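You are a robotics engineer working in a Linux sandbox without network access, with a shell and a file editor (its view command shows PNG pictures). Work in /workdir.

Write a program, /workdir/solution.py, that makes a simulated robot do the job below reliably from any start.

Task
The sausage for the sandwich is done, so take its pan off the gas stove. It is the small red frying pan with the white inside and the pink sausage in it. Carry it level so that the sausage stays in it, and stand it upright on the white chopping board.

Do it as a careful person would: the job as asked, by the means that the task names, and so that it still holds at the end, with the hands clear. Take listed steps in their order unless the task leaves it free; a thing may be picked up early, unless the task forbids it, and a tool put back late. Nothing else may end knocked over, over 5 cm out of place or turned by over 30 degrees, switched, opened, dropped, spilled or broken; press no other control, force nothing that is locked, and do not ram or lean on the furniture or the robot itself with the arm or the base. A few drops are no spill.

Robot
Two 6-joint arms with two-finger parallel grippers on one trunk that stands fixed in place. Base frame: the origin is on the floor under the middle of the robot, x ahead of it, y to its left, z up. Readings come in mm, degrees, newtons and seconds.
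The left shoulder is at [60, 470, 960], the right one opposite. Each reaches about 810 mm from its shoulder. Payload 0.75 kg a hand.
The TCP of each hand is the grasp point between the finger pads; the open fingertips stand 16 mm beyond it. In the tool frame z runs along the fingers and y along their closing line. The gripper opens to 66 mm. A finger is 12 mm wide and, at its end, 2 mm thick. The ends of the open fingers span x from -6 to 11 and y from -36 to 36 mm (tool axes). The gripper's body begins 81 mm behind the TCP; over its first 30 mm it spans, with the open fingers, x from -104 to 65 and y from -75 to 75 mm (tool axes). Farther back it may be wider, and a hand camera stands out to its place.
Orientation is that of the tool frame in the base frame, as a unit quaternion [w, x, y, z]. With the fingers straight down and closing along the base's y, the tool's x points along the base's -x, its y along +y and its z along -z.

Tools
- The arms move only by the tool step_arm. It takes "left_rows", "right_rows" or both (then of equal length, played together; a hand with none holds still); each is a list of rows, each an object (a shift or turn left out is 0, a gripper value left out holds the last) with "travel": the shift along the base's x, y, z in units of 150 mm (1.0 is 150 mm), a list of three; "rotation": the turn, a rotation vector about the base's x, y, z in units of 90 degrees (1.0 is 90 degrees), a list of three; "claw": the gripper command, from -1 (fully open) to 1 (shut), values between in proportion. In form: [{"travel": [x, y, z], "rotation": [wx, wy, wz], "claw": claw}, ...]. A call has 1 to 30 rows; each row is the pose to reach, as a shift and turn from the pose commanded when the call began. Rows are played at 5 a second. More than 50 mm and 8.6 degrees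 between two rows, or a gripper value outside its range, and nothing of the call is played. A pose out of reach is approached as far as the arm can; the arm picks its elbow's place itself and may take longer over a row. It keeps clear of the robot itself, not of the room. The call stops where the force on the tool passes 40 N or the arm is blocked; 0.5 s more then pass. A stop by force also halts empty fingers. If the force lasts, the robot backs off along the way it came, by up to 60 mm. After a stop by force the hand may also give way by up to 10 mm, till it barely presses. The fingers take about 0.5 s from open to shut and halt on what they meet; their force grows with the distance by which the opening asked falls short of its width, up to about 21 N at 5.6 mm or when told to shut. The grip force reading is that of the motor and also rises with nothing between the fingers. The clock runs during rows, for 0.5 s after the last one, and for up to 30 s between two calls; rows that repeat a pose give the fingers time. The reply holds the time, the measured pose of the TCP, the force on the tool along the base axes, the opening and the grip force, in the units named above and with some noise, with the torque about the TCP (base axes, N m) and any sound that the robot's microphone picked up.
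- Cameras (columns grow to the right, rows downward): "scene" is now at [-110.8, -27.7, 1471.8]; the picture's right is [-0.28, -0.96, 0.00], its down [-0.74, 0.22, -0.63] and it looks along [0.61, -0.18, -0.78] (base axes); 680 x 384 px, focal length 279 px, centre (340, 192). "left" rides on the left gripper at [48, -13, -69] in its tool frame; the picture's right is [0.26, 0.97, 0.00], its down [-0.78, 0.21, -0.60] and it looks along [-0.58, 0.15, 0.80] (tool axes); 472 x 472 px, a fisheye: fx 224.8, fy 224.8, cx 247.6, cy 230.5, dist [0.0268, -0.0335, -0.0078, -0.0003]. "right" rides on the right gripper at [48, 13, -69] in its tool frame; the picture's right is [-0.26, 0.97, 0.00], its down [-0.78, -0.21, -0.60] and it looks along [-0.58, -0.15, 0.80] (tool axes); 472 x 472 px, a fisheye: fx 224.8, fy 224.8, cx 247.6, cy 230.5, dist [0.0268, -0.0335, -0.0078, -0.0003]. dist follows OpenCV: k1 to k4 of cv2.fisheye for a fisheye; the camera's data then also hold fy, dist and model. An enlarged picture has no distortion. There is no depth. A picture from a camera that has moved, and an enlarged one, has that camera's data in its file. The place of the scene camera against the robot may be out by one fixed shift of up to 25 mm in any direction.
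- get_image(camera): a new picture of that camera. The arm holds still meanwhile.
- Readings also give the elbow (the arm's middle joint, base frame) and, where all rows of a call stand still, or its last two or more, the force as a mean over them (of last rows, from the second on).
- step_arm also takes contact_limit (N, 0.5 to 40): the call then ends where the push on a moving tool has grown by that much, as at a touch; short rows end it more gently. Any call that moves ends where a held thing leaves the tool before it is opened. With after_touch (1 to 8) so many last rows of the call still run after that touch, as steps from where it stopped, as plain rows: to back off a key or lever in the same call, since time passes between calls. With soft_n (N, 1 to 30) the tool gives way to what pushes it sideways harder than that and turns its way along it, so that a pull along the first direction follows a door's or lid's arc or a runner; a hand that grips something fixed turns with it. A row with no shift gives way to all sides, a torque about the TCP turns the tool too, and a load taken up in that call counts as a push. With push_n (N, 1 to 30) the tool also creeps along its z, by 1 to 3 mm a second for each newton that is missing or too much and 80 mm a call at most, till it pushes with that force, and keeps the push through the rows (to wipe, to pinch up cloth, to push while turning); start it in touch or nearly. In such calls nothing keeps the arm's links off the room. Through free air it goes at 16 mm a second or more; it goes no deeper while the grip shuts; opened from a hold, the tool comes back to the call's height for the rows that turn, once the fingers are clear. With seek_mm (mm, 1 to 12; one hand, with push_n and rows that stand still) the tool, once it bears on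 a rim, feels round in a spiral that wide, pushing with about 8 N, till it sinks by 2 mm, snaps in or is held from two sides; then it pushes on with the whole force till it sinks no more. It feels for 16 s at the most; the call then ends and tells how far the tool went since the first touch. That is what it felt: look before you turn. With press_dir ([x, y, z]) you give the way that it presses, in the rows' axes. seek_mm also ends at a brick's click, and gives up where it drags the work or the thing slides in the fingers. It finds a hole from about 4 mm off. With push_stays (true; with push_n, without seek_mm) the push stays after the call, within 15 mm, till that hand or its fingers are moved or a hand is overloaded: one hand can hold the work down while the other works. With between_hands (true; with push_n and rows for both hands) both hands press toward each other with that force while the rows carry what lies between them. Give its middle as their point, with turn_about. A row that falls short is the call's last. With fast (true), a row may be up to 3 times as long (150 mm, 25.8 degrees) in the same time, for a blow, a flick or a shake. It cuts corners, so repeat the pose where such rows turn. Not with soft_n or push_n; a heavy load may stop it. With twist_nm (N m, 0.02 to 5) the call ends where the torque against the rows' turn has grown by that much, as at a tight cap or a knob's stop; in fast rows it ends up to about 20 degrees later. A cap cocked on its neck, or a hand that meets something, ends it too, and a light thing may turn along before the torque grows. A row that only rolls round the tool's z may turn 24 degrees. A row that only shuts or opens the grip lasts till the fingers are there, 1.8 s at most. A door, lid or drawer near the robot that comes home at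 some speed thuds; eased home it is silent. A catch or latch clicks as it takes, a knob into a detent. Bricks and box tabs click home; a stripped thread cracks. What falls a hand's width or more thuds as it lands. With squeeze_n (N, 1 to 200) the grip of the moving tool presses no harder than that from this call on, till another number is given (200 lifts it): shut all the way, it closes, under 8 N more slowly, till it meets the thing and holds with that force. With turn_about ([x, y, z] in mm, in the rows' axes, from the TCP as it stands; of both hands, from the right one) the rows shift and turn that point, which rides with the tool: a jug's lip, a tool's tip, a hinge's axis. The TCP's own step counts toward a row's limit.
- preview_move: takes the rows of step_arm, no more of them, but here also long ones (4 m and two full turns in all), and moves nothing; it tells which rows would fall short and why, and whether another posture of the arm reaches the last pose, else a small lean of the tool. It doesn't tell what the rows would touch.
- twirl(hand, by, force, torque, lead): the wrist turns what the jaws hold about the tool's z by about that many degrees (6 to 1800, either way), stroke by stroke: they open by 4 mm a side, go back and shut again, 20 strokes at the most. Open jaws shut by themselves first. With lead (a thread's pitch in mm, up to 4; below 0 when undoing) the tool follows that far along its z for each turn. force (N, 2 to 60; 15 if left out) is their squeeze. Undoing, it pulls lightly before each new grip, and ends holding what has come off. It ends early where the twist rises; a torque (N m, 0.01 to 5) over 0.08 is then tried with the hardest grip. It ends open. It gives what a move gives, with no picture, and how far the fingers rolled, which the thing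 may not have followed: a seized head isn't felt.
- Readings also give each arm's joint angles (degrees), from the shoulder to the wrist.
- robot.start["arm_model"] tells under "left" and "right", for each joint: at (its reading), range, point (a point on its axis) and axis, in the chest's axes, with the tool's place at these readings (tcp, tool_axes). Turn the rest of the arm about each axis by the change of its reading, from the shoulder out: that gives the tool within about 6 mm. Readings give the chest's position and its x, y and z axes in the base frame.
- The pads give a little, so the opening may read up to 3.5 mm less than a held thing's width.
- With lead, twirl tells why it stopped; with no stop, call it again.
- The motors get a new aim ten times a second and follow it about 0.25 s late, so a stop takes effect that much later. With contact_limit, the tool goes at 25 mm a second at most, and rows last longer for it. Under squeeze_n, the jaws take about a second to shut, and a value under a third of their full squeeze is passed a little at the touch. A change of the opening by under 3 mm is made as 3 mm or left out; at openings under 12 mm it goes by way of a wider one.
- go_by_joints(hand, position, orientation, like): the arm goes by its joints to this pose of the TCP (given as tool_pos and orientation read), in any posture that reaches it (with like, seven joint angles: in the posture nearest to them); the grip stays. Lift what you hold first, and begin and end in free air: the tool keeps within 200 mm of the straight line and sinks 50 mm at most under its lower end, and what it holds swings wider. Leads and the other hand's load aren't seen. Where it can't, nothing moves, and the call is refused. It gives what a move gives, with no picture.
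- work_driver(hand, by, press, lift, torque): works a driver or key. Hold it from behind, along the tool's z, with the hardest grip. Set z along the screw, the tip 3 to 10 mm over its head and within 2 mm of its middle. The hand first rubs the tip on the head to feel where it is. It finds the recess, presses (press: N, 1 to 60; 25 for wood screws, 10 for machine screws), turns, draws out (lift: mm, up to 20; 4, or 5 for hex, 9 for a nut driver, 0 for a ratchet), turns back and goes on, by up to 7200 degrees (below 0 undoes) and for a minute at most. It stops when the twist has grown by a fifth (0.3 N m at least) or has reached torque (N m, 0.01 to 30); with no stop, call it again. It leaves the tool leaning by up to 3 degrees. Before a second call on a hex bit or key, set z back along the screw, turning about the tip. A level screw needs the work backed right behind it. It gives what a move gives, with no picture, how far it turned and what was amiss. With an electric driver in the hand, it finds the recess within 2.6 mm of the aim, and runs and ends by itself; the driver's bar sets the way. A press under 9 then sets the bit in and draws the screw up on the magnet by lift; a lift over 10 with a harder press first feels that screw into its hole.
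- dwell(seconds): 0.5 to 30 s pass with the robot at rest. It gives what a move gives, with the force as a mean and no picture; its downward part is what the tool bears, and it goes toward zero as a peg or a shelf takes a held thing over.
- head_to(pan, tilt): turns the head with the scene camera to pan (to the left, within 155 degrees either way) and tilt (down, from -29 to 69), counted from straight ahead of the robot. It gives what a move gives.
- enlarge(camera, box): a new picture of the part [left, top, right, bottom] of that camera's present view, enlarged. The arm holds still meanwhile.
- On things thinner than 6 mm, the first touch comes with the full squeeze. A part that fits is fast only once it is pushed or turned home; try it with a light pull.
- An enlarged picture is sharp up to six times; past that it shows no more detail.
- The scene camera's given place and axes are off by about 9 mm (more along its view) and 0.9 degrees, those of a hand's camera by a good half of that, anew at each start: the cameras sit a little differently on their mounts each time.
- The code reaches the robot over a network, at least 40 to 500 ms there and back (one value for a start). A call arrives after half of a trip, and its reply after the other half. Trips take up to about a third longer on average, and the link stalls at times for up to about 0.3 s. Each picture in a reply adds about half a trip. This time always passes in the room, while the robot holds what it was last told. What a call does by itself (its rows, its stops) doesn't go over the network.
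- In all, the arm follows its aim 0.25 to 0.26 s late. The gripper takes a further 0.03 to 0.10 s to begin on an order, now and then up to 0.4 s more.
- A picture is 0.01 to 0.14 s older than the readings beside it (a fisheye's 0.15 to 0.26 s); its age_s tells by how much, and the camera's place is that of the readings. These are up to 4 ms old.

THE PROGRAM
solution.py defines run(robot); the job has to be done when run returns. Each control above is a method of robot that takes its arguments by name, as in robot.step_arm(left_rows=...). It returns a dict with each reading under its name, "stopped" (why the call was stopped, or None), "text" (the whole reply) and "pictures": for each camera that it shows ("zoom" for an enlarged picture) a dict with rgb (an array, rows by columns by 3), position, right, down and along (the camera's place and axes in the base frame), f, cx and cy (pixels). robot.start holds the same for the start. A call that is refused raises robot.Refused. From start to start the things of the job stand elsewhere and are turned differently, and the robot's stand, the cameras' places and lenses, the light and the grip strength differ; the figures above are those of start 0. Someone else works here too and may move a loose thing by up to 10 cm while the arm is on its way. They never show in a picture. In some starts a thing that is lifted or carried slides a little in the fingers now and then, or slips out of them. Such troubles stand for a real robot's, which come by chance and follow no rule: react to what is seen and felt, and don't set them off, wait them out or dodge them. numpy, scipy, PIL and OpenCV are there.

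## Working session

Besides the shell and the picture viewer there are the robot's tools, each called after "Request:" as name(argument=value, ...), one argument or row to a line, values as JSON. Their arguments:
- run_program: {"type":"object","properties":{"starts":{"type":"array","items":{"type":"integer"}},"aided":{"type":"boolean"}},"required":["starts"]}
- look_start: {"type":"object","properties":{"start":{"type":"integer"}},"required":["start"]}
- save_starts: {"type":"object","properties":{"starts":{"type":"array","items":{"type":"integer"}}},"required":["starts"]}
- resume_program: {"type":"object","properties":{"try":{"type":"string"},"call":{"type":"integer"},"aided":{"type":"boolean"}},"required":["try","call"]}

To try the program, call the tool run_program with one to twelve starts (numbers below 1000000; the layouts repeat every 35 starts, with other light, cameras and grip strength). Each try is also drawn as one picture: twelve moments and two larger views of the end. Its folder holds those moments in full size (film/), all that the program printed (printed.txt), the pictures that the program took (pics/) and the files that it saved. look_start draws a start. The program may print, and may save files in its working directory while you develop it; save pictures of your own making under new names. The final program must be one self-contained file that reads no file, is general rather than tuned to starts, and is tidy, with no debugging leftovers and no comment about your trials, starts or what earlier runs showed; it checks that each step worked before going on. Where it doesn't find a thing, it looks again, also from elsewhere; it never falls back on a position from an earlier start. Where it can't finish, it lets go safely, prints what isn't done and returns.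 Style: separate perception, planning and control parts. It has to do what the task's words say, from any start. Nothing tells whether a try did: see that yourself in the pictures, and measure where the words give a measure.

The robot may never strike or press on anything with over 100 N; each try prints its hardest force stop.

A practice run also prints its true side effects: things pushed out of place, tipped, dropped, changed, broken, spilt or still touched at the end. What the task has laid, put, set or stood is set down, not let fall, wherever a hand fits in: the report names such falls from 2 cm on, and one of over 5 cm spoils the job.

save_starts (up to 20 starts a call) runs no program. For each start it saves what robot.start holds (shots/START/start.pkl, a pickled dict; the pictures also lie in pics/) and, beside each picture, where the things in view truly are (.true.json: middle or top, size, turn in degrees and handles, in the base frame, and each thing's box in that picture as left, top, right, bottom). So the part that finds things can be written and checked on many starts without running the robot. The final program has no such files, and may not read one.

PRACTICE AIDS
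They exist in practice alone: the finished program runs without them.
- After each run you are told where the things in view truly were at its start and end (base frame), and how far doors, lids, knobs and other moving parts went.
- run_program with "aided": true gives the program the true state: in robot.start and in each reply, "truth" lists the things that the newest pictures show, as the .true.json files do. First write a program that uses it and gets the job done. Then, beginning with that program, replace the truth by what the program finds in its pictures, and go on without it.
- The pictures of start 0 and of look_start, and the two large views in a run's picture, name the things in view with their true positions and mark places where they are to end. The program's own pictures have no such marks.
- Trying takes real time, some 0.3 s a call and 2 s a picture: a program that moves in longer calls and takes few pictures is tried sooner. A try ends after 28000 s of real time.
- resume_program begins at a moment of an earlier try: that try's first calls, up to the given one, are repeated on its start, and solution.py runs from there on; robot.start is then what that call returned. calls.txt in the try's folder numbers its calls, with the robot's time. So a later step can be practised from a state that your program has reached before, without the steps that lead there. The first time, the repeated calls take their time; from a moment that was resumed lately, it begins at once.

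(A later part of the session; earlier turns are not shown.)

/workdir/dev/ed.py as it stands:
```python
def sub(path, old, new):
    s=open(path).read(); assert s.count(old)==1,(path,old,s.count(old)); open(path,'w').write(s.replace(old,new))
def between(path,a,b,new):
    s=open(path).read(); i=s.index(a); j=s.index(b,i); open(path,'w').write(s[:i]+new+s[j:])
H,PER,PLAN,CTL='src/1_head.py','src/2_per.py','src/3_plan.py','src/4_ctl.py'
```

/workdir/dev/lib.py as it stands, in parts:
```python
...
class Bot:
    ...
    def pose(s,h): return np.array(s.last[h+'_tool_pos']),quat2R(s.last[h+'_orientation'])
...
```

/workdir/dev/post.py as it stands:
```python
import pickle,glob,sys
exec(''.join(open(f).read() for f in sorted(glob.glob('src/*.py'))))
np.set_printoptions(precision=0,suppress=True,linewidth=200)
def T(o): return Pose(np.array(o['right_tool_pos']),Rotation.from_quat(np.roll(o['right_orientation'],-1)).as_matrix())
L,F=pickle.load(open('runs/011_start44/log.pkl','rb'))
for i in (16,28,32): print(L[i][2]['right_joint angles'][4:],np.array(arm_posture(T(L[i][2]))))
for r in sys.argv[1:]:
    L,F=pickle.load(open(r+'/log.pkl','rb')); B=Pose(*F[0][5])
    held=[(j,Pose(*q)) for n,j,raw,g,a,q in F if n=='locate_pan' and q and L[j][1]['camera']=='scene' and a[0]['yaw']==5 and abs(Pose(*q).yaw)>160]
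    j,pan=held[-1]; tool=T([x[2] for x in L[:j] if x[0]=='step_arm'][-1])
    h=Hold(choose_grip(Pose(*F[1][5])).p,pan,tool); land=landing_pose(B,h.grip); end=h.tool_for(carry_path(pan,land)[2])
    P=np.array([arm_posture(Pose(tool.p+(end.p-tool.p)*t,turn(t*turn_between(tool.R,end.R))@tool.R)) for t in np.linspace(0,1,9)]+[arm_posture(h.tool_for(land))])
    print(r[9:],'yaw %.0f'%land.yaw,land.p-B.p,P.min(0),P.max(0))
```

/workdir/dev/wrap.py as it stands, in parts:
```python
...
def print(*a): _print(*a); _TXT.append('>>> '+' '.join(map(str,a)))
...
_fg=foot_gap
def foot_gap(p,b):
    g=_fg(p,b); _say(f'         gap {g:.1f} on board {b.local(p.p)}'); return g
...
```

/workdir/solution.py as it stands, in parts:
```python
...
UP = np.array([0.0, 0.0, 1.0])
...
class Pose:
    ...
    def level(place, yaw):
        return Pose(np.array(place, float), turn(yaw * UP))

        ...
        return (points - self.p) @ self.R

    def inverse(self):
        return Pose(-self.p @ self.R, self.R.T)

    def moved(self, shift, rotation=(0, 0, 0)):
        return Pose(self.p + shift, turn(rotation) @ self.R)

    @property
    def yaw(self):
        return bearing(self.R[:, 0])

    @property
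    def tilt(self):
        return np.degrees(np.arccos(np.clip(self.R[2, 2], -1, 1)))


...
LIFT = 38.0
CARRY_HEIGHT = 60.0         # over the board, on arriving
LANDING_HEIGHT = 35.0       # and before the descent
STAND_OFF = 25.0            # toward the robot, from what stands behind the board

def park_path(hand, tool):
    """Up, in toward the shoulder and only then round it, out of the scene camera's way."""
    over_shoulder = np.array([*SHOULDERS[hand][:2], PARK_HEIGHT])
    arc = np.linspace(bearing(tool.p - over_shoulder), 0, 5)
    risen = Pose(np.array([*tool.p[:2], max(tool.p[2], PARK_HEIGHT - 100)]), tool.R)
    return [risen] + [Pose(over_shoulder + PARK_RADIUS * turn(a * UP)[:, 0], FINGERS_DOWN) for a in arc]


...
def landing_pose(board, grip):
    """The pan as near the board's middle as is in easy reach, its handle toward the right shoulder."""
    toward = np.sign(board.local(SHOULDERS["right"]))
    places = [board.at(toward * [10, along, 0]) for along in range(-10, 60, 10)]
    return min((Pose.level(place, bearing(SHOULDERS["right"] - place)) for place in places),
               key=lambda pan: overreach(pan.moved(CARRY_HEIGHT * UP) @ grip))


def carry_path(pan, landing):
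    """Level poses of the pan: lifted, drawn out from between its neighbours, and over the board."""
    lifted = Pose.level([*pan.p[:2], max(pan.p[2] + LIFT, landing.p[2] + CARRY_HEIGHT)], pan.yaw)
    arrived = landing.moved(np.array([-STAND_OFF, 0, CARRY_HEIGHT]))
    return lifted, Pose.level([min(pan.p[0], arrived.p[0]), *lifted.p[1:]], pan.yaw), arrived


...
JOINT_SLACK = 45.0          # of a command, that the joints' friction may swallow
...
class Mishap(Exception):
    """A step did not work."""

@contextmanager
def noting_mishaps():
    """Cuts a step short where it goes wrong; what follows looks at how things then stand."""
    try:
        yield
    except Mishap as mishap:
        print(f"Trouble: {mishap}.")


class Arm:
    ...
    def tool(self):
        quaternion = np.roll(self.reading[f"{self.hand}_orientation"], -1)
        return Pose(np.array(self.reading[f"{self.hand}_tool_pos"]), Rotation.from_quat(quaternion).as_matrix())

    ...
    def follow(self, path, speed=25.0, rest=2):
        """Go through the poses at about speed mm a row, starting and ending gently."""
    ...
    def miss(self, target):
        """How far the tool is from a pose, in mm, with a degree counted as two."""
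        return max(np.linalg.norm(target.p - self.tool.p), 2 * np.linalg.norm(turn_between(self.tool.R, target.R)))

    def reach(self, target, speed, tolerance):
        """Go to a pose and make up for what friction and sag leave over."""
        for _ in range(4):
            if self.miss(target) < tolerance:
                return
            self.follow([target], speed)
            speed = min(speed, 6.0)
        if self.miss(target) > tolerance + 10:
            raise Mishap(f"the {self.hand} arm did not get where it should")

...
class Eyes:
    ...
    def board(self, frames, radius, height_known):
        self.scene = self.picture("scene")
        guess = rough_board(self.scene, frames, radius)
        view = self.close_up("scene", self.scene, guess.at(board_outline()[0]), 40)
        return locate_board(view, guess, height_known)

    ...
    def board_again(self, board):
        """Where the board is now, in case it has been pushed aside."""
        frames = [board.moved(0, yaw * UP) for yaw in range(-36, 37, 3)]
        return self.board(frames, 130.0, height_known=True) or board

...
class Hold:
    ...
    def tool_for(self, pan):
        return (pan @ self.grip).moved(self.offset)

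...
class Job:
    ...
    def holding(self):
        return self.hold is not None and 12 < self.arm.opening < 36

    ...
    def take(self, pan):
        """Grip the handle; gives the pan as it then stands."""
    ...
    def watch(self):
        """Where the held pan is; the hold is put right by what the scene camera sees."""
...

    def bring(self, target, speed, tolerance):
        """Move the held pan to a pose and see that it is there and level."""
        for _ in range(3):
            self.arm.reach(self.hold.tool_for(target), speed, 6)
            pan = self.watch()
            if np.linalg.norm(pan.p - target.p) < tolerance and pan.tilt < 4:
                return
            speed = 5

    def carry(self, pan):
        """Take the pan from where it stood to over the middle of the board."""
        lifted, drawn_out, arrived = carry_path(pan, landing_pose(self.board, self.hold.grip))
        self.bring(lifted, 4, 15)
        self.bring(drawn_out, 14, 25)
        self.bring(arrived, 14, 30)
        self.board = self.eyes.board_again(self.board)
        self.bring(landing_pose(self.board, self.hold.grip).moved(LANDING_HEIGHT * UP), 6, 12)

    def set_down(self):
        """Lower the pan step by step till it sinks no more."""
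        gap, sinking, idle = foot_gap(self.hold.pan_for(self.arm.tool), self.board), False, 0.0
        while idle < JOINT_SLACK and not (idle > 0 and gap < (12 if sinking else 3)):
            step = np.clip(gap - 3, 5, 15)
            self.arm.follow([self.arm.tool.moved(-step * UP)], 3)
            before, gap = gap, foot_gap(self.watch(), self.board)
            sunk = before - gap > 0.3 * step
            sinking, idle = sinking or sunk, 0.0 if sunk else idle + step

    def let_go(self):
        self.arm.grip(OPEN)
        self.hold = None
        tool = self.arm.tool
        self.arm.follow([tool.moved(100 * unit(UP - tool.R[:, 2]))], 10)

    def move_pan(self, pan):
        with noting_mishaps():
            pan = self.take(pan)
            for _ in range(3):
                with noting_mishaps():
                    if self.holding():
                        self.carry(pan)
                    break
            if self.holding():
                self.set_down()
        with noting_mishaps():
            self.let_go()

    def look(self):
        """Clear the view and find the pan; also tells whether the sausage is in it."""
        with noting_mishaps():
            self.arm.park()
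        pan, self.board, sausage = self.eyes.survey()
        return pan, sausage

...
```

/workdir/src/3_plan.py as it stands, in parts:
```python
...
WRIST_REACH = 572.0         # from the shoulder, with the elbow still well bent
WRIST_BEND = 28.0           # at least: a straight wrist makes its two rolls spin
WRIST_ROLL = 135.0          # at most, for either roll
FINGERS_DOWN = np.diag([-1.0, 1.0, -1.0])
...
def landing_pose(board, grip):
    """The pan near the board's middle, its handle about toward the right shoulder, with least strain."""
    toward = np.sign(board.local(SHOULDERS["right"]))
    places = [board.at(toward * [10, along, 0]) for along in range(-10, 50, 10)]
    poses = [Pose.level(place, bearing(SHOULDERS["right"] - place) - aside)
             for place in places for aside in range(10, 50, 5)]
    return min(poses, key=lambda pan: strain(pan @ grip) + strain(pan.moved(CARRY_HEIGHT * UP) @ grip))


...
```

```bash
cd /workdir && python3 - <<'E'
import sys; sys.path.insert(0,'dev')
from ed import *
sub(PLAN,"WRIST_BEND = 28.0 ","WRIST_BEND = 23.0 ")
sub(PLAN,"WRIST_ROLL = 135.0 ","WRIST_ROLL = 145.0 ")
sub(PLAN,"range(10, 50, 5)","range(10, 40, 5)")
between(PLAN,'def carry_path','def foot_gap','''def lifted(pan, board):
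    return Pose.level([*pan.p[:2], max(pan.p[2] + LIFT, board.p[2] + CARRY_HEIGHT)], pan.yaw)


def short_of(landing):
    """Over the landing place, but well clear of what stands behind the board."""
    return landing.moved(np.array([-STAND_OFF, 0, CARRY_HEIGHT]))


def drawn_out(pan, goal):
    """The pan drawn toward the robot, out from between its neighbours, till abreast of the goal."""
    return Pose.level([min(pan.p[0], goal.p[0]), *pan.p[1:]], pan.yaw)


def no_lower(target, pose):
    """The target, raised to the pose's height if that is higher."""
    return target.moved(max(0.0, pose.p[2] - target.p[2]) * UP)


''')
between(CTL,'    def reach(','    def park','''    def reach(self, target, speed, tolerance, stay_high=False):
        """Go to a pose and make up for what friction and sag leave over."""
        for _ in range(4):
            if self.miss(target) < tolerance:
                return
            self.follow([target], speed)
            target, speed = no_lower(target, self.tool) if stay_high else target, min(speed, 6.0)
        if self.miss(target) > tolerance + 10:
            raise Mishap(f"the {self.hand} arm did not get where it should")

''')
between(CTL,'    def bring(','    def let_go','''    def bring(self, target, speed, tolerance):
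        """Move the held pan to a place and see that it is there and level; gives its pose.

        It may end higher: once the shoulder has lowered, its friction makes the next move dip.
        """
        for _ in range(4):
            try:
                self.arm.reach(self.hold.tool_for(target), speed, 6, stay_high=True)
            except Mishap as mishap:
                report(mishap)
                target = target.moved(10 * UP)
                self.rise_to(target)
            pan = self.watch()
            target = Pose.level(no_lower(target, pan).p, pan.yaw if pan.near(target, 40) else target.yaw)
            if pan.near(target, tolerance) and pan.tilt < 4:
                break
            speed = 5 if pan.near(target, 40) else speed
        if not pan.near(target, tolerance + 10):
            raise Mishap("the pan could not be brought any farther")
        return pan

    def rise_to(self, target):
        """Take the held pan straight up to the target's height, off whatever it has touched."""
        pan = self.watch()
        with noting_mishaps():
            self.arm.reach(self.hold.tool_for(no_lower(pan, target)), 4, 6, stay_high=True)

    def carry(self, pan):
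        """Take the pan from where it stood to over the board."""
        pan = self.bring(lifted(pan, self.board), 4, 15)
        self.bring(drawn_out(pan, short_of(self.landing())), 14, 25)
        self.bring(short_of(self.landing()), 14, 30)

    def landing(self):
        return landing_pose(self.board, self.hold.grip)

    def lower(self):
        """Lower the pan step by step till it sinks no more or tips; tells whether it is on the board."""
        first = self.watch()
        gap, sinking, idle = foot_gap(first, self.board), False, 0.0
        while idle < JOINT_SLACK and not (idle > 0 and gap < (12 if sinking else 3)):
            step = np.clip(gap - 3, 5, 15)
            self.arm.follow([self.arm.tool.moved(-step * UP)], 3)
            pan = self.watch()
            before, gap = gap, foot_gap(pan, self.board)
            if pan.tilt > first.tilt + 6:
                break
            sunk = before - gap > 0.3 * step
            sinking, idle = sinking or sunk, 0.0 if sunk else idle + step
        return gap < 12

    def land(self):
        """Stand the pan on the board; where its rim catches on something, try nearer to the robot."""
        self.board = self.eyes.board_again(self.board)
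        for nearer in (0, 15, 30):
            self.bring(self.landing().moved(np.array([-nearer, 0, LANDING_HEIGHT + nearer])), 6, 12)
            if self.lower():
                return
        raise Mishap("the pan did not come to rest on the board")

''')
between(CTL,'    def move_pan(','    def look','''    def move_pan(self, pan):
        """One attempt. Whatever happens, the pan is put down before the fingers open."""
        try:
            self.carry(self.take(pan))
            self.land()
        except Mishap as mishap:
            report(mishap)
            if self.holding():
                with noting_mishaps():
                    self.lower()
        with noting_mishaps():
            self.let_go()

''')
sub(CTL,'''@contextmanager
def noting''','''def report(mishap):
    print(f"Trouble: {mishap}.")


@contextmanager
def noting''')
sub(CTL,'''    except Mishap as mishap:
        print(f"Trouble: {mishap}.")''','''    except Mishap as mishap:
        report(mishap)''')
sub(H,'''    @property
    def yaw''','''    def near(self, other, distance):
        return np.linalg.norm(self.p - other.p) < distance

    @property
    def yaw''')
sub('dev/post.py','carry_path(pan,land)[2]','short_of(land)')
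E
python3 dev/post.py runs/011* runs/010_start{17,3,8} | tail -11; cat src/*.py dev/wrap.py > solution.py && python3 -c "import solution"
```

```text
start21 yaw -135 [-10.  10.   0.] [335. -29.  31.  23.] [422. -10.  57.  84.]
start29 yaw -124 [-10.  10.   0.] [347. -32.  23.  37.] [391. -21.  68. 107.]
start31 yaw -129 [-10.  10.   0.] [308. -40.  21.  52.] [420. -30.  67. 110.]
start35 yaw -138 [-10.  10.  -0.] [360. -27.  31.  29.] [439. -16.  58.  78.]
start42 yaw -136 [-10.  10.  -0.] [415. -44.  25.  52.] [460. -37.  71.  97.]
start44 yaw -150 [-10.  10.   0.] [395. -91.  30. 143.] [468. -64.  65. 159.]
start52 yaw -146 [-11.   9.   0.] [394. -59.  29.  83.] [471. -50.  66. 116.]
start79 yaw -130 [-10.  10.  -0.] [422. -43.  18.  45.] [472. -10.  58. 126.]
start17 yaw -142 [-11.   9.  -0.] [398. -72.  28.  88.] [457. -55.  70. 114.]
start3 yaw -134 [-10.  10.  -0.] [363. -46.  26.  61.] [402. -34.  72. 104.]
start8 yaw -143 [-10.  10.  -0.] [311. -44.  25.  67.] [368. -33.  64. 101.]
```

Request:
run_program(
  starts=[44,79,114,9],
  aided=true,
)

```text
start 44: the program ran to its end; ended at 84 s after 47 calls; force stops 0; side effects: none; picture: runs/012_start44/film.png
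truly, at the start (base frame, mm): red frying pan middle [651.0, -70.0, 920.0], turned 174.0 degrees; white chopping board top [448.0, 134.0, 814.0], turned 0.0 degrees; cleaning cloth middle [408.0, -132.0, 803.0], its own corners [[481.0, -57.0, 803.0], [347.0, -55.0, 803.0], [338.0, -201.0, 803.0], [472.0, -203.0, 803.0]], 100% lying open; chopping board middle [448.0, 172.0, 807.0], turned 0.0 degrees; right press dial middle [611.0, 135.0, 864.0], turned to 0.0 degrees (shut 0.0, open 240.0); drip tray middle [628.0, 296.0, 915.0], turned -180.0 degrees; jug lid middle [452.0, -430.0, 980.0], turned -180.0 degrees; drink jug middle [452.0, -430.0, 883.0], turned -180.0 degrees; left press dial middle [611.0, 400.0, 864.0], turned to 0.0 degrees (shut 0.0, open 240.0); cartridge lever middle [605.0, -256.0, 828.0], slid to 30.0 (shut 0.0, open 30.0)
truly, at the end (base frame, mm): red frying pan middle [366.0, 143.0, 845.0], turned -141.0 degrees; white chopping board top [448.0, 134.0, 814.0], turned 0.0 degrees; jug lid middle [452.0, -430.0, 980.0], turned -180.0 degrees; milk pan middle [586.0, -510.0, 1077.0], turned -176.0 degrees; drink jug middle [452.0, -430.0, 883.0], turned -180.0 degrees; griddle dial middle [553.0, -545.0, 925.0], turned to 0.0 degrees (shut 0.0, open 240.0); steel dish middle [457.0, -605.0, 825.0], turned -160.0 degrees; steel dish middle [458.0, -605.0, 816.0], turned 180.0 degrees; left press dial middle [611.0, 400.0, 864.0], turned to 0.0 degrees (shut 0.0, open 240.0); drip tray middle [628.0, 296.0, 915.0], turned -180.0 degrees; steel frying pan middle [540.0, -765.0, 1092.0], turned -180.0 degrees
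truly, parts that move: right press dial turns from 0 (shut) to 240 (open) degrees: 0 at the start, 0 to 0 on the way, 0 at the end; left press dial turns from 0 (shut) to 240 (open) degrees: 0 at the start, 0 to 0 on the way, 0 at the end; cartridge lever slides from 0 (shut) to 30 (open) mm: 30 at the start, 30 to 30 on the way, 30 at the end; griddle dial turns from 0 (shut) to 240 (open) degrees: 0 at the start, 0 to 0 on the way, 0 at the end; stove knob turns from 0 (shut) to 150 (open) degrees: 0 at the start, 0 to 0 on the way, 0 at the end; cartridge cover turns from 0 (shut) to 92 (open) degrees: -0 at the start, -0 to -0 on the way, -0 at the end; right press lid turns from 0 (shut) to 42 (open) degrees: 20.5 at the start, 20.5 to 20.5 on the way, 20.5 at the end
The pan stands on the board, with the sausage in it.

start 79: the program ran to its end; ended at 90 s after 50 calls; force stops 0; side effects: none; picture: runs/012_start79/film.png
truly, at the start (base frame, mm): red frying pan middle [651.0, -70.0, 920.0], turned 174.0 degrees; white chopping board top [448.0, 134.0, 814.0], turned 0.0 degrees; butter warmer middle [363.0, -784.0, 839.0], turned 172.0 degrees; steel bowl middle [405.0, -790.0, 821.0], turned -150.0 degrees; steel bowl middle [405.0, -790.0, 815.0], turned 180.0 degrees; steel dish middle [457.0, -605.0, 825.0], turned -160.0 degrees; steel frying pan middle [540.0, -765.0, 1092.0], turned -180.0 degrees; steel dish middle [458.0, -605.0, 816.0], turned 180.0 degrees; griddle dial middle [553.0, -545.0, 925.0], turned to 0.0 degrees (shut 0.0, open 240.0); jug lid middle [452.0, -430.0, 980.0], turned 180.0 degrees; chopping board middle [448.0, 172.0, 807.0], turned 0.0 degrees; milk pan middle [585.0, -519.0, 1077.0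], turned -155.0 degrees; drink jug middle [452.0, -430.0, 883.0], turned 180.0 degrees; plastic tub middle [393.0, -985.0, 844.0], turned 148.0 degrees; cleaning cloth middle [408.0, -132.0, 803.0], its own corners [[481.0, -57.0, 803.0], [347.0, -55.0, 803.0], [338.0, -201.0, 803.0], [472.0, -203.0, 803.0]], 100% lying open; grill brick middle [728.0, -782.0, 1055.0], turned 180.0 degrees
truly, at the end (base frame, mm): red frying pan middle [362.0, 147.0, 845.0], turned -148.0 degrees; white chopping board top [448.0, 134.0, 814.0], turned 0.0 degrees; jug lid middle [452.0, -430.0, 980.0], turned 180.0 degrees; milk pan middle [585.0, -519.0, 1077.0], turned -155.0 degrees; drink jug middle [452.0, -430.0, 883.0], turned 180.0 degrees; griddle dial middle [553.0, -545.0, 925.0], turned to 0.0 degrees (shut 0.0, open 240.0); steel dish middle [457.0, -605.0, 825.0], turned -160.0 degrees; steel dish middle [458.0, -605.0, 816.0], turned 180.0 degrees; left press dial middle [611.0, 400.0, 864.0], turned to 0.0 degrees (shut 0.0, open 240.0); drip tray middle [629.0, 296.0, 915.0], turned 180.0 degrees; steel frying pan middle [540.0, -765.0, 1092.0], turned -180.0 degrees
truly, parts that move: griddle dial turns from 0 (shut) to 240 (open) degrees: 0 at the start, 0 to 0 on the way, 0 at the end; grease drawer slides from 0 (shut) to 90 (open) mm: 0 at the start, 0 to 0 on the way, 0 at the end; left press dial turns from 0 (shut) to 240 (open) degrees: 0 at the start, 0 to 0 on the way, 0 at the end; right press dial turns from 0 (shut) to 240 (open) degrees: 0 at the start, 0 to 0 on the way, 0 at the end; cartridge lever slides from 0 (shut) to 30 (open) mm: 30 at the start, 30 to 30 on the way, 30 at the end; stove knob turns from 0 (shut) to 150 (open) degrees: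 0 at the start, 0 to 0 on the way, 0 at the end; cartridge cover turns from 0 (shut) to 92 (open) degrees: -0 at the start, -0 to -0 on the way, -0 at the end; right press lid turns from 0 (shut) to 42 (open) degrees: 20.5 at the start, 20.5 to 20.5 on the way, 20.5 at the end
The pan stands on the board, with the sausage in it.

start 114: the program ran to its end; ended at 104 s after 63 calls; force stops 0; side effects: none; picture: runs/012_start114/film.png
truly, at the start (base frame, mm): red frying pan middle [651.0, -70.0, 920.0], turned 174.0 degrees; white chopping board top [448.0, 134.0, 814.0], turned 0.0 degrees; butter warmer middle [363.0, -784.0, 839.0], turned 172.0 degrees; steel bowl middle [405.0, -790.0, 821.0], turned -150.0 degrees; chopping board middle [448.0, 172.0, 807.0], turned 0.0 degrees; steel bowl middle [405.0, -790.0, 815.0], turned 180.0 degrees; steel frying pan middle [540.0, -765.0, 1092.0], turned 180.0 degrees; steel dish middle [457.0, -605.0, 825.0], turned -160.0 degrees; steel dish middle [458.0, -605.0, 816.0], turned 180.0 degrees; griddle dial middle [553.0, -545.0, 925.0], turned to 0.0 degrees (shut 0.0, open 240.0); drip tray middle [629.0, 296.0, 915.0], turned 180.0 degrees; jug lid middle [452.0, -430.0, 980.0], turned 180.0 degrees; right press dial middle [611.0, 135.0, 864.0], turned to 0.0 degrees (shut 0.0, open 240.0); milk pan middle [585.0, -528.0, 1077.0], turned -145.0 degrees; drink jug middle [452.0, -430.0, 883.0], turned 180.0 degrees; left press dial middle [611.0, 400.0, 864.0], turned to 0.0 degrees (shut 0.0, open 240.0)
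truly, at the end (base frame, mm): red frying pan middle [365.0, 150.0, 845.0], turned -146.0 degrees; white chopping board top [448.0, 134.0, 814.0], turned 0.0 degrees; jug lid middle [452.0, -430.0, 980.0], turned 180.0 degrees; milk pan middle [585.0, -528.0, 1077.0], turned -145.0 degrees; drink jug middle [452.0, -430.0, 883.0], turned 180.0 degrees; griddle dial middle [553.0, -545.0, 925.0], turned to 0.0 degrees (shut 0.0, open 240.0); steel dish middle [457.0, -605.0, 825.0], turned -160.0 degrees; steel dish middle [458.0, -605.0, 816.0], turned 180.0 degrees; left press dial middle [611.0, 400.0, 864.0], turned to 0.0 degrees (shut 0.0, open 240.0); drip tray middle [629.0, 296.0, 915.0], turned 180.0 degrees; steel frying pan middle [540.0, -765.0, 1092.0], turned 180.0 degrees
truly, parts that move: griddle dial turns from 0 (shut) to 240 (open) degrees: 0 at the start, 0 to 0 on the way, 0 at the end; right press dial turns from 0 (shut) to 240 (open) degrees: 0 at the start, 0 to 0 on the way, 0 at the end; left press dial turns from 0 (shut) to 240 (open) degrees: 0 at the start, 0 to 0 on the way, 0 at the end; grease drawer slides from 0 (shut) to 90 (open) mm: 0 at the start, 0 to 0 on the way, 0 at the end; cartridge lever slides from 0 (shut) to 30 (open) mm: 30 at the start, 30 to 30 on the way, 30 at the end; stove knob turns from 0 (shut) to 150 (open) degrees: 0 at the start, 0 to 0 on the way, 0 at the end; right press lid turns from 0 (shut) to 42 (open) degrees: 20.5 at the start, 20.5 to 20.5 on the way, 20.5 at the end; cartridge cover turns from 0 (shut) to 92 (open) degrees: -0 at the start, -0 to -0 on the way, -0 at the end
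The pan stands on the board, with the sausage in it.

start 9: the program ran to its end; ended at 106 s after 53 calls; force stops 0; side effects: none; picture: runs/012_start9/film.png
truly, at the start (base frame, mm): red frying pan middle [651.0, -70.0, 920.0], turned 174.0 degrees; white chopping board top [448.0, 134.0, 814.0], turned 0.0 degrees; cleaning cloth middle [408.0, -132.0, 803.0], its own corners [[481.0, -57.0, 803.0], [347.0, -55.0, 803.0], [338.0, -201.0, 803.0], [472.0, -203.0, 803.0]], 100% lying open; chopping board middle [448.0, 172.0, 807.0], turned 0.0 degrees; jug lid middle [452.0, -430.0, 980.0], turned -180.0 degrees; cartridge lever middle [605.0, -256.0, 828.0], slid to 30.0 (shut 0.0, open 30.0); drink jug middle [452.0, -430.0, 883.0], turned -180.0 degrees; stove knob middle [604.0, -325.0, 846.0], turned to 0.0 degrees (shut 0.0, open 150.0); drip tray middle [628.0, 296.0, 915.0], turned -180.0 degrees; right press dial middle [611.0, 135.0, 864.0], turned to 0.0 degrees (shut 0.0, open 240.0); sausage middle [738.0, -98.0, 903.0]; left press dial middle [611.0, 400.0, 864.0], turned to 0.0 degrees (shut 0.0, open 240.0)
truly, at the end (base frame, mm): red frying pan middle [367.0, 142.0, 845.0], turned -141.0 degrees; white chopping board top [448.0, 134.0, 814.0], turned 0.0 degrees; jug lid middle [452.0, -430.0, 980.0], turned -180.0 degrees; milk pan middle [586.0, -510.0, 1077.0], turned -176.0 degrees; drink jug middle [452.0, -430.0, 883.0], turned -180.0 degrees; griddle dial middle [553.0, -545.0, 925.0], turned to 0.0 degrees (shut 0.0, open 240.0); steel dish middle [457.0, -605.0, 825.0], turned -160.0 degrees; steel dish middle [458.0, -605.0, 816.0], turned 180.0 degrees; left press dial middle [611.0, 400.0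, 864.0], turned to 0.0 degrees (shut 0.0, open 240.0); drip tray middle [628.0, 296.0, 915.0], turned -180.0 degrees; steel frying pan middle [540.0, -765.0, 1092.0], turned -180.0 degrees
truly, parts that move: cartridge lever slides from 0 (shut) to 30 (open) mm: 30 at the start, 30 to 30 on the way, 30 at the end; stove knob turns from 0 (shut) to 150 (open) degrees: 0 at the start, 0 to 0 on the way, 0 at the end; right press dial turns from 0 (shut) to 240 (open) degrees: 0 at the start, 0 to 0 on the way, 0 at the end; left press dial turns from 0 (shut) to 240 (open) degrees: 0 at the start, 0 to 0 on the way, 0 at the end; griddle dial turns from 0 (shut) to 240 (open) degrees: 0 at the start, 0 to 0 on the way, 0 at the end; right press lid turns from 0 (shut) to 42 (open) degrees: 20.5 at the start, 20.5 to 20.5 on the way, 20.5 at the end; cartridge cover turns from 0 (shut) to 92 (open) degrees: -0 at the start, -0 to -0 on the way, -0 at the end
The pan stands on the board, with the sausage in it.
```

```bash
cd /workdir && wc -l src/*.py && cat src/1_head.py src/2_per.py
```

```text
  110 src/1_head.py
  338 src/2_per.py
  116 src/3_plan.py
  330 src/4_ctl.py
  894 total
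"""Take the red frying pan off the stove and stand it on the white chopping board.

The pan and the board are found by fitting their outlines to the pictures. The
hand camera guides the right hand to the handle; the scene camera then keeps the
pan level, brings it over the board and tells when it has come to rest.
Lengths are in mm and angles in degrees.
"""
from contextlib import contextmanager
from dataclasses import dataclass
from functools import partial

import cv2
import numpy as np
from scipy import ndimage
from scipy.interpolate import PchipInterpolator
from scipy.optimize import least_squares
from scipy.spatial.transform import Rotation, Slerp

# ---------------------------------------------------------------------------
# Geometry
# ---------------------------------------------------------------------------

UP = np.array([0.0, 0.0, 1.0])

# The pan's frame: origin under the middle of the bowl, x along the handle, z up.
RIM_RADIUS, RIM_HEIGHT = 90.3, 39.0     # the thin red line round the rim
FOOT_RADIUS = 65.0
HANDLE = PchipInterpolator(             # x -> height, half width, half thickness
    [111, 124, 141, 156, 176, 197, 218, 238, 250],
    [[29.3, 10.8, 14.3], [31.0, 11.0, 13.2], [36.8, 11.4, 10.8],
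     [42.6, 11.6, 9.6], [48.4, 12.4, 8.6], [52.1, 12.9, 8.4],
     [53.6, 13.2, 8.4], [53.0, 12.1, 7.0], [52.5, 8.0, 6.0]])

# The board's frame: origin in the middle of its top, y along its long sides.
BOARD_HALF = np.array([128.3, 197.4])    # to where its edges round off

# In the right tool's frame: its camera, and the edges of the open fingers as that
# camera sees them (both ends and the outward direction of each).
HAND_CAMERA = np.array([48.0, 13.0, -69.0])
FINGER_EDGES = np.array([[[10.5, -38.2, 5.9], [17.5, -55.8, -30.8], [1, 0, 0]],
                         [[1.5, -29.7, -0.9], [-15.5, -34.5, -47.0], [0, 1, 0]],
                         [[10.4, 38.5, 5.3], [17.4, 55.3, -31.3], [1, 0, 0]],
                         [[3.6, 30.1, -2.6], [-12.3, 34.4, -47.7], [0, -1, 0]]])


def unit(v):
    return v / np.maximum(np.linalg.norm(v, axis=-1, keepdims=True), 1e-9)


def turn(vector):
    """The matrix (or matrices) of a rotation vector."""
    return Rotation.from_rotvec(vector, degrees=True).as_matrix()


def turn_between(start, end):
    """The rotation vector that takes one orientation to another."""
    return Rotation.from_matrix(end @ start.T).as_rotvec(degrees=True)


def bearing(v):
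    return np.degrees(np.arctan2(v[1], v[0]))


def circle(radius, height, count):
    a = np.linspace(0, 2 * np.pi, count, endpoint=False)
    return np.column_stack([radius * np.cos(a), radius * np.sin(a), np.full(count, height)])


def handle_axis(x):
    """Points on the middle line of the handle."""
    x = np.asarray(x, float)
    return np.stack([x, np.zeros_like(x), HANDLE(x)[..., 0]], axis=-1)


@dataclass
class Pose:
    p: np.ndarray
    R: np.ndarray

    @staticmethod
    def level(place, yaw):
        return Pose(np.array(place, float), turn(yaw * UP))

    def __matmul__(self, other):
        return Pose(self.at(other.p), self.R @ other.R)

    def at(self, points):
        return self.p + np.asarray(points, float) @ self.R.T

    def local(self, points):
        return (points - self.p) @ self.R

    def inverse(self):
        return Pose(-self.p @ self.R, self.R.T)

    def moved(self, shift, rotation=(0, 0, 0)):
        return Pose(self.p + shift, turn(rotation) @ self.R)

    def near(self, other, distance):
        return np.linalg.norm(self.p - other.p) < distance

    @property
    def yaw(self):
        return bearing(self.R[:, 0])

    @property
    def tilt(self):
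        return np.degrees(np.arccos(np.clip(self.R[2, 2], -1, 1)))


# ---------------------------------------------------------------------------
# Perception
# ---------------------------------------------------------------------------

SEARCH_HEIGHTS = np.arange(760.0, 961.0, 25.0)      # where a thing may stand
SEARCH_MIDDLE, SEARCH_RADIUS = np.array([450.0, 0.0]), 700.0
RIM_POINTS = 90
PAN_MIDDLE = np.array([70.0, 0.0, RIM_HEIGHT])


@dataclass
class Doubt:
    """How far a guess of the pan's pose may be out."""

    sideways: float
    height: float
    distance: float     # along the line of sight, on top of the other two
    yaw: float
    tilt: float

    def covariance(self, sight):
        along = np.r_[self.distance * unit(sight), 0, 0, 0]
        apart = [self.sideways, self.sideways, self.height, self.tilt, self.tilt, self.yaw]
        return np.diag(np.square(apart)) + np.outer(along, along)


class View:
    """A picture with the model of the camera that took it."""

    def __init__(self, picture):
        self.rgb = cv2.GaussianBlur(np.asarray(picture["rgb"], np.float32), (0, 0), 0.6)
        axes = np.column_stack([picture["right"], picture["down"], picture["along"]])
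        self.camera = Pose(np.array(picture["position"], float), Rotation.from_matrix(axes).as_matrix())
        self.focal = np.array([picture["f"], picture.get("fy", picture["f"])])
        self.centre = np.array([picture["cx"], picture["cy"]]) - 0.5
        self.fisheye = picture["dist"] if picture.get("model") == "fisheye" else None
        self.size = np.array(self.rgb.shape[1::-1])

    def project(self, points):
        d = self.camera.local(points)
        if self.fisheye is None:
            return self.centre + self.focal * d[..., :2] / np.maximum(d[..., 2:], 1.0)
        angle = np.arctan2(np.hypot(d[..., 0], d[..., 1]), d[..., 2]).clip(0, 1.35)
        bent = angle * np.polyval([*self.fisheye[::-1], 1.0], angle ** 2)
        return self.centre + self.focal * unit(d[..., :2]) * bent[..., None]

    def on_plane(self, pixels, height):
        """Where the rays of an undistorted picture meet a level plane."""
        rays = np.column_stack([(pixels - self.centre) / self.focal, np.ones(len(pixels))]) @ self.camera.R.T
        return self.camera.p + rays * ((height - self.camera.p[2]) / np.minimum(rays[:, 2:], -1e-3))

    def pixels_per_mm(self, point):
        return self.focal[0] / np.linalg.norm(point - self.camera.p)

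    def box(self, points, margin):
        """The part of the picture that holds the points with a margin in mm, or None."""
        pixels = self.project(points)
        pad = margin * self.pixels_per_mm(points.mean(0))
        low = np.clip(pixels.min(0) - pad, 0, self.size)
        high = np.clip(pixels.max(0) + pad, 0, self.size)
        return [int(v) for v in (*low, *high)] if (high - low).min() > 20 else None

    def red(self):
        r, g, b = cv2.split(self.rgb)
        return ((r - np.maximum(g, b) > 0.36 * (r + 20)) & (g - b < 0.08 * r)).astype(np.float32)

    def pink(self):
        r, g, b = cv2.split(self.rgb)
        return ((r - g > 0.13 * r) & (g > 0.42 * r) & (g - b > -0.03 * r)
                & (g - b < r - g) & (r > 80)).astype(np.float32)

    def whiteness(self):
        lowest = self.rgb.min(2)
        return np.clip(lowest / np.percentile(lowest, 97), 0, 1).astype(np.float32)

    def rim_line(self):
        """Thin red lines next to white."""
        r, g, b = cv2.split(self.rgb)
        patch = np.ones((7, 7), np.uint8)
        ridge = cv2.morphologyEx(cv2.GaussianBlur(r - (g + b) / 2, (0, 0), 0.7), cv2.MORPH_TOPHAT, patch)
        return (ridge > 11) & (cv2.dilate(self.whiteness(), patch) > 0.7)


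def sample(image, pixels):
    return cv2.remap(image, pixels.astype(np.float32), None, cv2.INTER_LINEAR)


class Profiles:
    """The colours along short lines that cross an outline from inside to outside."""

    STEP, BORDER = 0.25, 5.0        # pixels

    def __init__(self, view, pose, outline, reach):
        self.points, along, outward = outline
        self.pixels = view.project(pose.at(self.points))
        along = unit(view.project(pose.at(self.points + along)) - self.pixels)
        outward = view.project(pose.at(self.points + outward)) - self.pixels
        across = np.column_stack([-along[:, 1], along[:, 0]])
        self.across = across * np.sign(np.sum(across * outward, axis=1, keepdims=True))
        self.view = view
        self.reach = max(2.5, reach * view.pixels_per_mm(pose.p))
        self.offsets = np.arange(-self.reach - self.BORDER, self.reach + self.BORDER, self.STEP)
        lines = self.pixels[:, None] + self.across[:, None] * self.offsets[:, None]
        self.rgb = np.mean([sample(view.rgb, lines + k * along[:, None]) for k in (-1.5, 0, 1.5)], axis=0)
        self.found = np.zeros(len(self.points), bool)

    def shifted(self, values, pixels):
        """The values that lie so many pixels farther out."""
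        index = np.arange(len(self.offsets)) + round(pixels / self.STEP)
        return values[:, index.clip(0, len(self.offsets) - 1)]

    def fall(self, values):
        """How fast the values fall outward, per pixel."""
        return -ndimage.gaussian_filter1d(values, 0.8 / self.STEP, axis=1, order=1, mode="nearest") / self.STEP

    def pick(self, strength):
        """Move each point to its strongest response; one under 1 counts as none."""
        weight = np.exp(-0.5 * (self.offsets / self.reach) ** 2) * (abs(self.offsets) <= self.reach)
        peaks = strength * (strength >= ndimage.maximum_filter1d(strength, 3, axis=1))
        best = np.argmax(peaks * weight, axis=1)
        self.found = (peaks * (weight > 0))[np.arange(len(best)), best] > 1
        self.pixels = self.pixels + self.across * self.offsets[best, None]
        return self

    def errors(self, pose):
        miss = self.view.project(pose.at(self.points)) - self.pixels
        return np.sum(miss * self.across, axis=1) * self.found


def fit_outline(pose, match, reaches, surprise):
    """Refine a pose till its outline lies on the picture's; also tells which points do.

    surprise(pose) gives further errors, weighed like pixels, for what is known beforehand.
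    """
    for reach in reaches:
        edges, scale = match(pose, reach), max(0.5, reach / 5)

        def errors(x):
            trial = pose.moved(x[:3], x[3:])
            miss = edges.errors(trial) / scale
            return np.r_[scale * np.sign(miss) * np.sqrt(np.log1p(miss ** 2)), 0.01 * x, surprise(trial)]

        x = least_squares(errors, np.zeros(6), max_nfev=25).x
        pose = pose.moved(x[:3], x[3:])
    return pose, edges.found & (abs(edges.errors(pose)) < 1.2)


def pan_extent(pan, handle_x):
    """Points that span the bowl and the handle as far as handle_x."""
    return pan.at(np.vstack([circle(RIM_RADIUS, RIM_HEIGHT, 12), handle_axis(handle_x)]))


def pan_outline(eye):
    """Points, tangents and outward directions of the rim and of the handle's silhouette."""
    radial = circle(1, 0, RIM_POINTS)
    parts = [(circle(RIM_RADIUS, RIM_HEIGHT, RIM_POINTS), np.cross(UP, radial), radial)]
    x = np.linspace(113, 240, 26)
    z, wide, thick = HANDLE(x).T
    eye_y, eye_z = eye[1] / wide, (eye[2] - z - HANDLE(x, 1)[:, 0] * (eye[0] - x)) / thick
    for side in (-1, 1):
        a = np.arctan2(eye_z, eye_y) + side * np.arccos(1 / np.maximum(np.hypot(eye_y, eye_z), 1))
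        points = np.column_stack([x, wide * np.cos(a), z + thick * np.sin(a)])
        parts.append((points, unit(np.gradient(points, axis=0)), np.column_stack([0 * a, np.cos(a), np.sin(a)])))
    return [np.vstack(column) for column in zip(*parts)]


def match_pan(view, pan, reach):
    lines = Profiles(view, pan, pan_outline(pan.local(view.camera.p)), reach)
    r, g, b = np.moveaxis(lines.rgb, -1, 0)
    tint = ndimage.gaussian_filter1d(r - (g + b) / 2, 2, axis=1)
    inside = lines.shifted(g, -3)
    ridge = tint - np.maximum(lines.shifted(tint, -2.5), lines.shifted(tint, 2.5))
    rim = ridge / (0.025 * (inside + 40)) * (inside > 70)
    redness = tint / (r + 20)
    handle = lines.fall(tint) / 6 * (lines.shifted(redness, -2.5) > 0.33) * (lines.shifted(redness, 4) < 0.3)
    return lines.pick(np.vstack([rim[:RIM_POINTS], handle[RIM_POINTS:]]))


class PanScorer:
    """Rates many poses of the pan at once by the colours that they land on."""

    def __init__(self, view):
        self.view = view
        self.red, self.white = view.red(), view.whiteness()
        self.to_rim = ndimage.distance_transform_edt(~view.rim_line()).astype(np.float32)

    def values(self, image, places, turns, points):
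        return sample(image, self.view.project(places[:, None] + points @ turns.transpose(0, 2, 1)))

    def __call__(self, places, turns, blur):
        red = cv2.GaussianBlur(self.red, (0, 0), blur / 2)
        rim = 1 / (1 + (self.to_rim / np.float32(blur)) ** 2)
        axis, across = handle_axis(np.linspace(115, 245, 10)), np.array([0, 1, 0])
        flanks = np.vstack([axis + 6 * across, axis - 6 * across])
        beside = np.vstack([axis[::2] + 24 * across, axis[::2] - 24 * across, [[275, 0, 53]]])
        terms = [(1.0, red, flanks), (-1.0, red, beside), (1.0, self.white, circle(76, RIM_HEIGHT, 12)),
                 (-0.4, self.white, circle(106, RIM_HEIGHT, 12)[1:]), (1.5, rim, circle(RIM_RADIUS, RIM_HEIGHT, 24))]
        return sum(w * self.values(image, places, turns, points).mean(1) for w, image, points in terms)


def pan_candidates(view, count=6):
    """Rough poses, best first, of red handles with a white bowl at one end."""
    score = PanScorer(view)
    pink = cv2.dilate(cv2.erode(view.pink(), np.ones((3, 3), np.uint8)), np.ones((9, 9), np.uint8))
    pixels = 2.0 * np.argwhere(score.red[::2, ::2] > 0)[:, ::-1]
    middle = handle_axis(185)
    inside = np.vstack([circle(55, RIM_HEIGHT, 10), circle(20, RIM_HEIGHT, 4)])
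    rated = []
    for height in SEARCH_HEIGHTS[::2]:
        spots = view.on_plane(pixels, height + middle[2])
        spots = spots[np.linalg.norm(spots[:, :2] - SEARCH_MIDDLE, axis=1) < SEARCH_RADIUS]
        if len(spots) == 0:
            continue
        spots = spots[::1 + len(spots) // 600]
        turns = np.tile(turn(np.outer(np.arange(0, 360, 8), UP)), (len(spots), 1, 1))
        places = np.repeat(spots, len(turns) // len(spots), axis=0) - turns @ middle
        marks = score(places, turns, 2.0) + 0.4 * score.values(pink, places, turns, inside).max(1)
        rated += [(marks[i], Pose(places[i], turns[i])) for i in np.argsort(-marks)[:300]]
    chosen = []
    for _, pan in sorted(rated, key=lambda item: -item[0]):
        if len(chosen) < count and all(
                np.linalg.norm(view.project(pan.p) - view.project(other.p)) > 20 for other in chosen):
            chosen.append(pan)
    return chosen


def locate_pan(view, guess, doubt, handle_hidden=False):
    """The pan's pose, sought about a guess; None if it isn't there."""
    score, random = PanScorer(view), np.random.default_rng(0)
    middle, scale = guess.at(PAN_MIDDLE), view.pixels_per_mm(guess.p)
    covariance = doubt.covariance(middle - view.camera.p)
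    weights = np.linalg.inv(np.linalg.cholesky(covariance))

    def surprise(pose):
        return weights @ np.r_[pose.at(PAN_MIDDLE) - middle, turn_between(guess.R, pose.R)]

    best, most = None, 0
    for widen in (0.5, 1.0, 1.0, 1.5):
        mean, spread = np.zeros(6), widen ** 2 * covariance
        for blur in (12, 10, 8, 6, 5, 4, 3, 2):
            x = random.multivariate_normal(mean, spread, 1200)
            turns = turn(x[:, 3:]) @ guess.R
            places = middle + x[:, :3] - turns @ PAN_MIDDLE
            top = np.argsort(-score(places, turns, max(1.5, blur * scale)))[:40]
            mean, spread = x[top].mean(0), 1.5 * np.cov(x[top].T)
        pan, agrees = fit_outline(Pose(places[top[0]], turns[top[0]]), partial(match_pan, view), (8, 4, 2, 2), surprise)
        rim, handle = agrees[:RIM_POINTS].mean(), agrees[RIM_POINTS:].mean()
        if rim > 0.25 and (handle_hidden or handle > max(0.3, 0.85 - rim)) and rim + handle > most:
            best, most = pan, rim + handle
        if most > (0.9 if handle_hidden else 1.4):
            break
    return best


def holds_sausage(view, pan):
    """Whether a pink patch of some size shows inside the rim."""
    bowl = np.zeros(view.rgb.shape[:2], np.float32)
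    cv2.fillPoly(bowl, [view.project(pan.at(circle(RIM_RADIUS - 5, RIM_HEIGHT, 40))).astype(np.int32)], 1)
    patch = cv2.morphologyEx(view.pink() * bowl, cv2.MORPH_OPEN, np.ones((3, 3), np.uint8))
    return patch.sum() / view.pixels_per_mm(pan.p) ** 2 > 120


def rough_board(view, frames, radius, cell=6.0):
    """The board-sized rectangle that is whitest and best edged, among shifts of the frames."""
    white = view.whiteness()
    steps = np.arange(-radius - 250, radius + 250, cell)
    grid = np.stack([*np.meshgrid(steps, steps, indexing="ij"), np.zeros((len(steps),) * 2)], axis=-1)
    allowed = np.linalg.norm(grid, axis=-1) < radius
    half = np.round(BOARD_HALF / cell).astype(int)
    corners = np.float32([[0, 0], [0, 1], [1, 1], [1, 0]]) * 40 + len(steps) // 2
    best, board = -1.0, None
    for frame in frames:
        seen = view.project(frame.at(grid[corners[:, 1].astype(int), corners[:, 0].astype(int)]))
        top = cv2.warpPerspective(white, cv2.getPerspectiveTransform(np.float32(seen), corners), grid.shape[:2])
        marks = 3 * ndimage.uniform_filter(np.clip((top - 0.6) / 0.25, 0, 1), 2 * half - 3)
        for axis in (0, 1):
            for side in (-1, 1):
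                inner, outer = np.roll(top, 2 * side, axis), np.roll(top, -2 * side, axis)
                edge = np.clip((inner - outer) / 0.2, 0, 1) * (inner > 0.7)
                edge = ndimage.uniform_filter1d(edge, 2 * half[1 - axis], axis=1 - axis)
                marks += np.roll(edge, -side * half[axis], axis)
        marks *= allowed
        if marks.max() > best:
            best = marks.max()
            board = Pose(frame.at(grid[np.unravel_index(marks.argmax(), marks.shape)]), frame.R)
    return board


def board_outline():
    """Points, tangents and outward directions of the board's top edges, side by side."""
    parts = []
    for outward in np.array([[1.0, 0, 0], [0, 1, 0], [-1, 0, 0], [0, -1, 0]]):
        along = np.cross(UP, outward)
        out, length = BOARD_HALF @ abs(outward[:2]), BOARD_HALF @ abs(along[:2])
        points = out * outward + np.outer(np.linspace(-0.92, 0.92, 30) * length, along)
        parts.append((points, np.tile(along, (30, 1)), np.tile(outward, (30, 1))))
    return [np.vstack(column) for column in zip(*parts)]


def match_board(view, board, reach):
    lines = Profiles(view, board, board_outline(), reach)
    grey = lines.rgb.min(2)
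    white = np.percentile(grey[:, 0], 70) + 1
    return lines.pick(lines.fall(grey) / (0.015 * white) * (lines.shifted(grey, -3) > 0.85 * white))


def locate_board(view, guess, height_known):
    """The board's pose near a guess, or None if its edges aren't there."""
    def surprise(pose):
        return np.r_[60 * (pose.R - guess.R)[:2, 2], (pose.p - guess.p)[2] / (0.3 if height_known else 50)]

    board, agrees = fit_outline(guess, partial(match_board, view), (22, 12, 6, 3), surprise)
    sides = agrees.reshape(4, -1).mean(1)
    corner_seen = min(sides[::2].max(), sides[1::2].max()) > 0.4
    return board if corner_seen and np.sum(sides > 0.25) >= (2 if height_known else 3) and board.tilt < 6 else None


def finger_shift(pictures):
    """Where the open fingers show against where they should, in tool axes.

    Takes pairs of a hand picture and the tool's pose as read beside it.
    """
    ends, outward = FINGER_EDGES[:, :2], np.repeat(FINGER_EDGES[:, 2], 12, axis=0)
    points = np.vstack([np.linspace(a, b, 12) for a, b in ends])
    grid = np.mgrid[-7:8, -7:8, -7:8].reshape(3, -1).T
    best = np.zeros(3)
    for step, gap in ((2.0, 1.5), (0.5, 0.7)):
        shifts = best + step * grid
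        marks = np.zeros(len(shifts))
        for view, tool in pictures:
            light = np.log(view.rgb.max(2) + 25)
            outer, inner = (sample(light, view.project(tool.at(shifts[:, None] + points + side * outward)))
                            for side in (gap, -gap))
            marks += (np.clip(outer - inner, 0, 0.4) - np.clip(inner - np.log(100), 0, 0.4)).mean(1)
        best = shifts[marks.argmax()]
    return best
```

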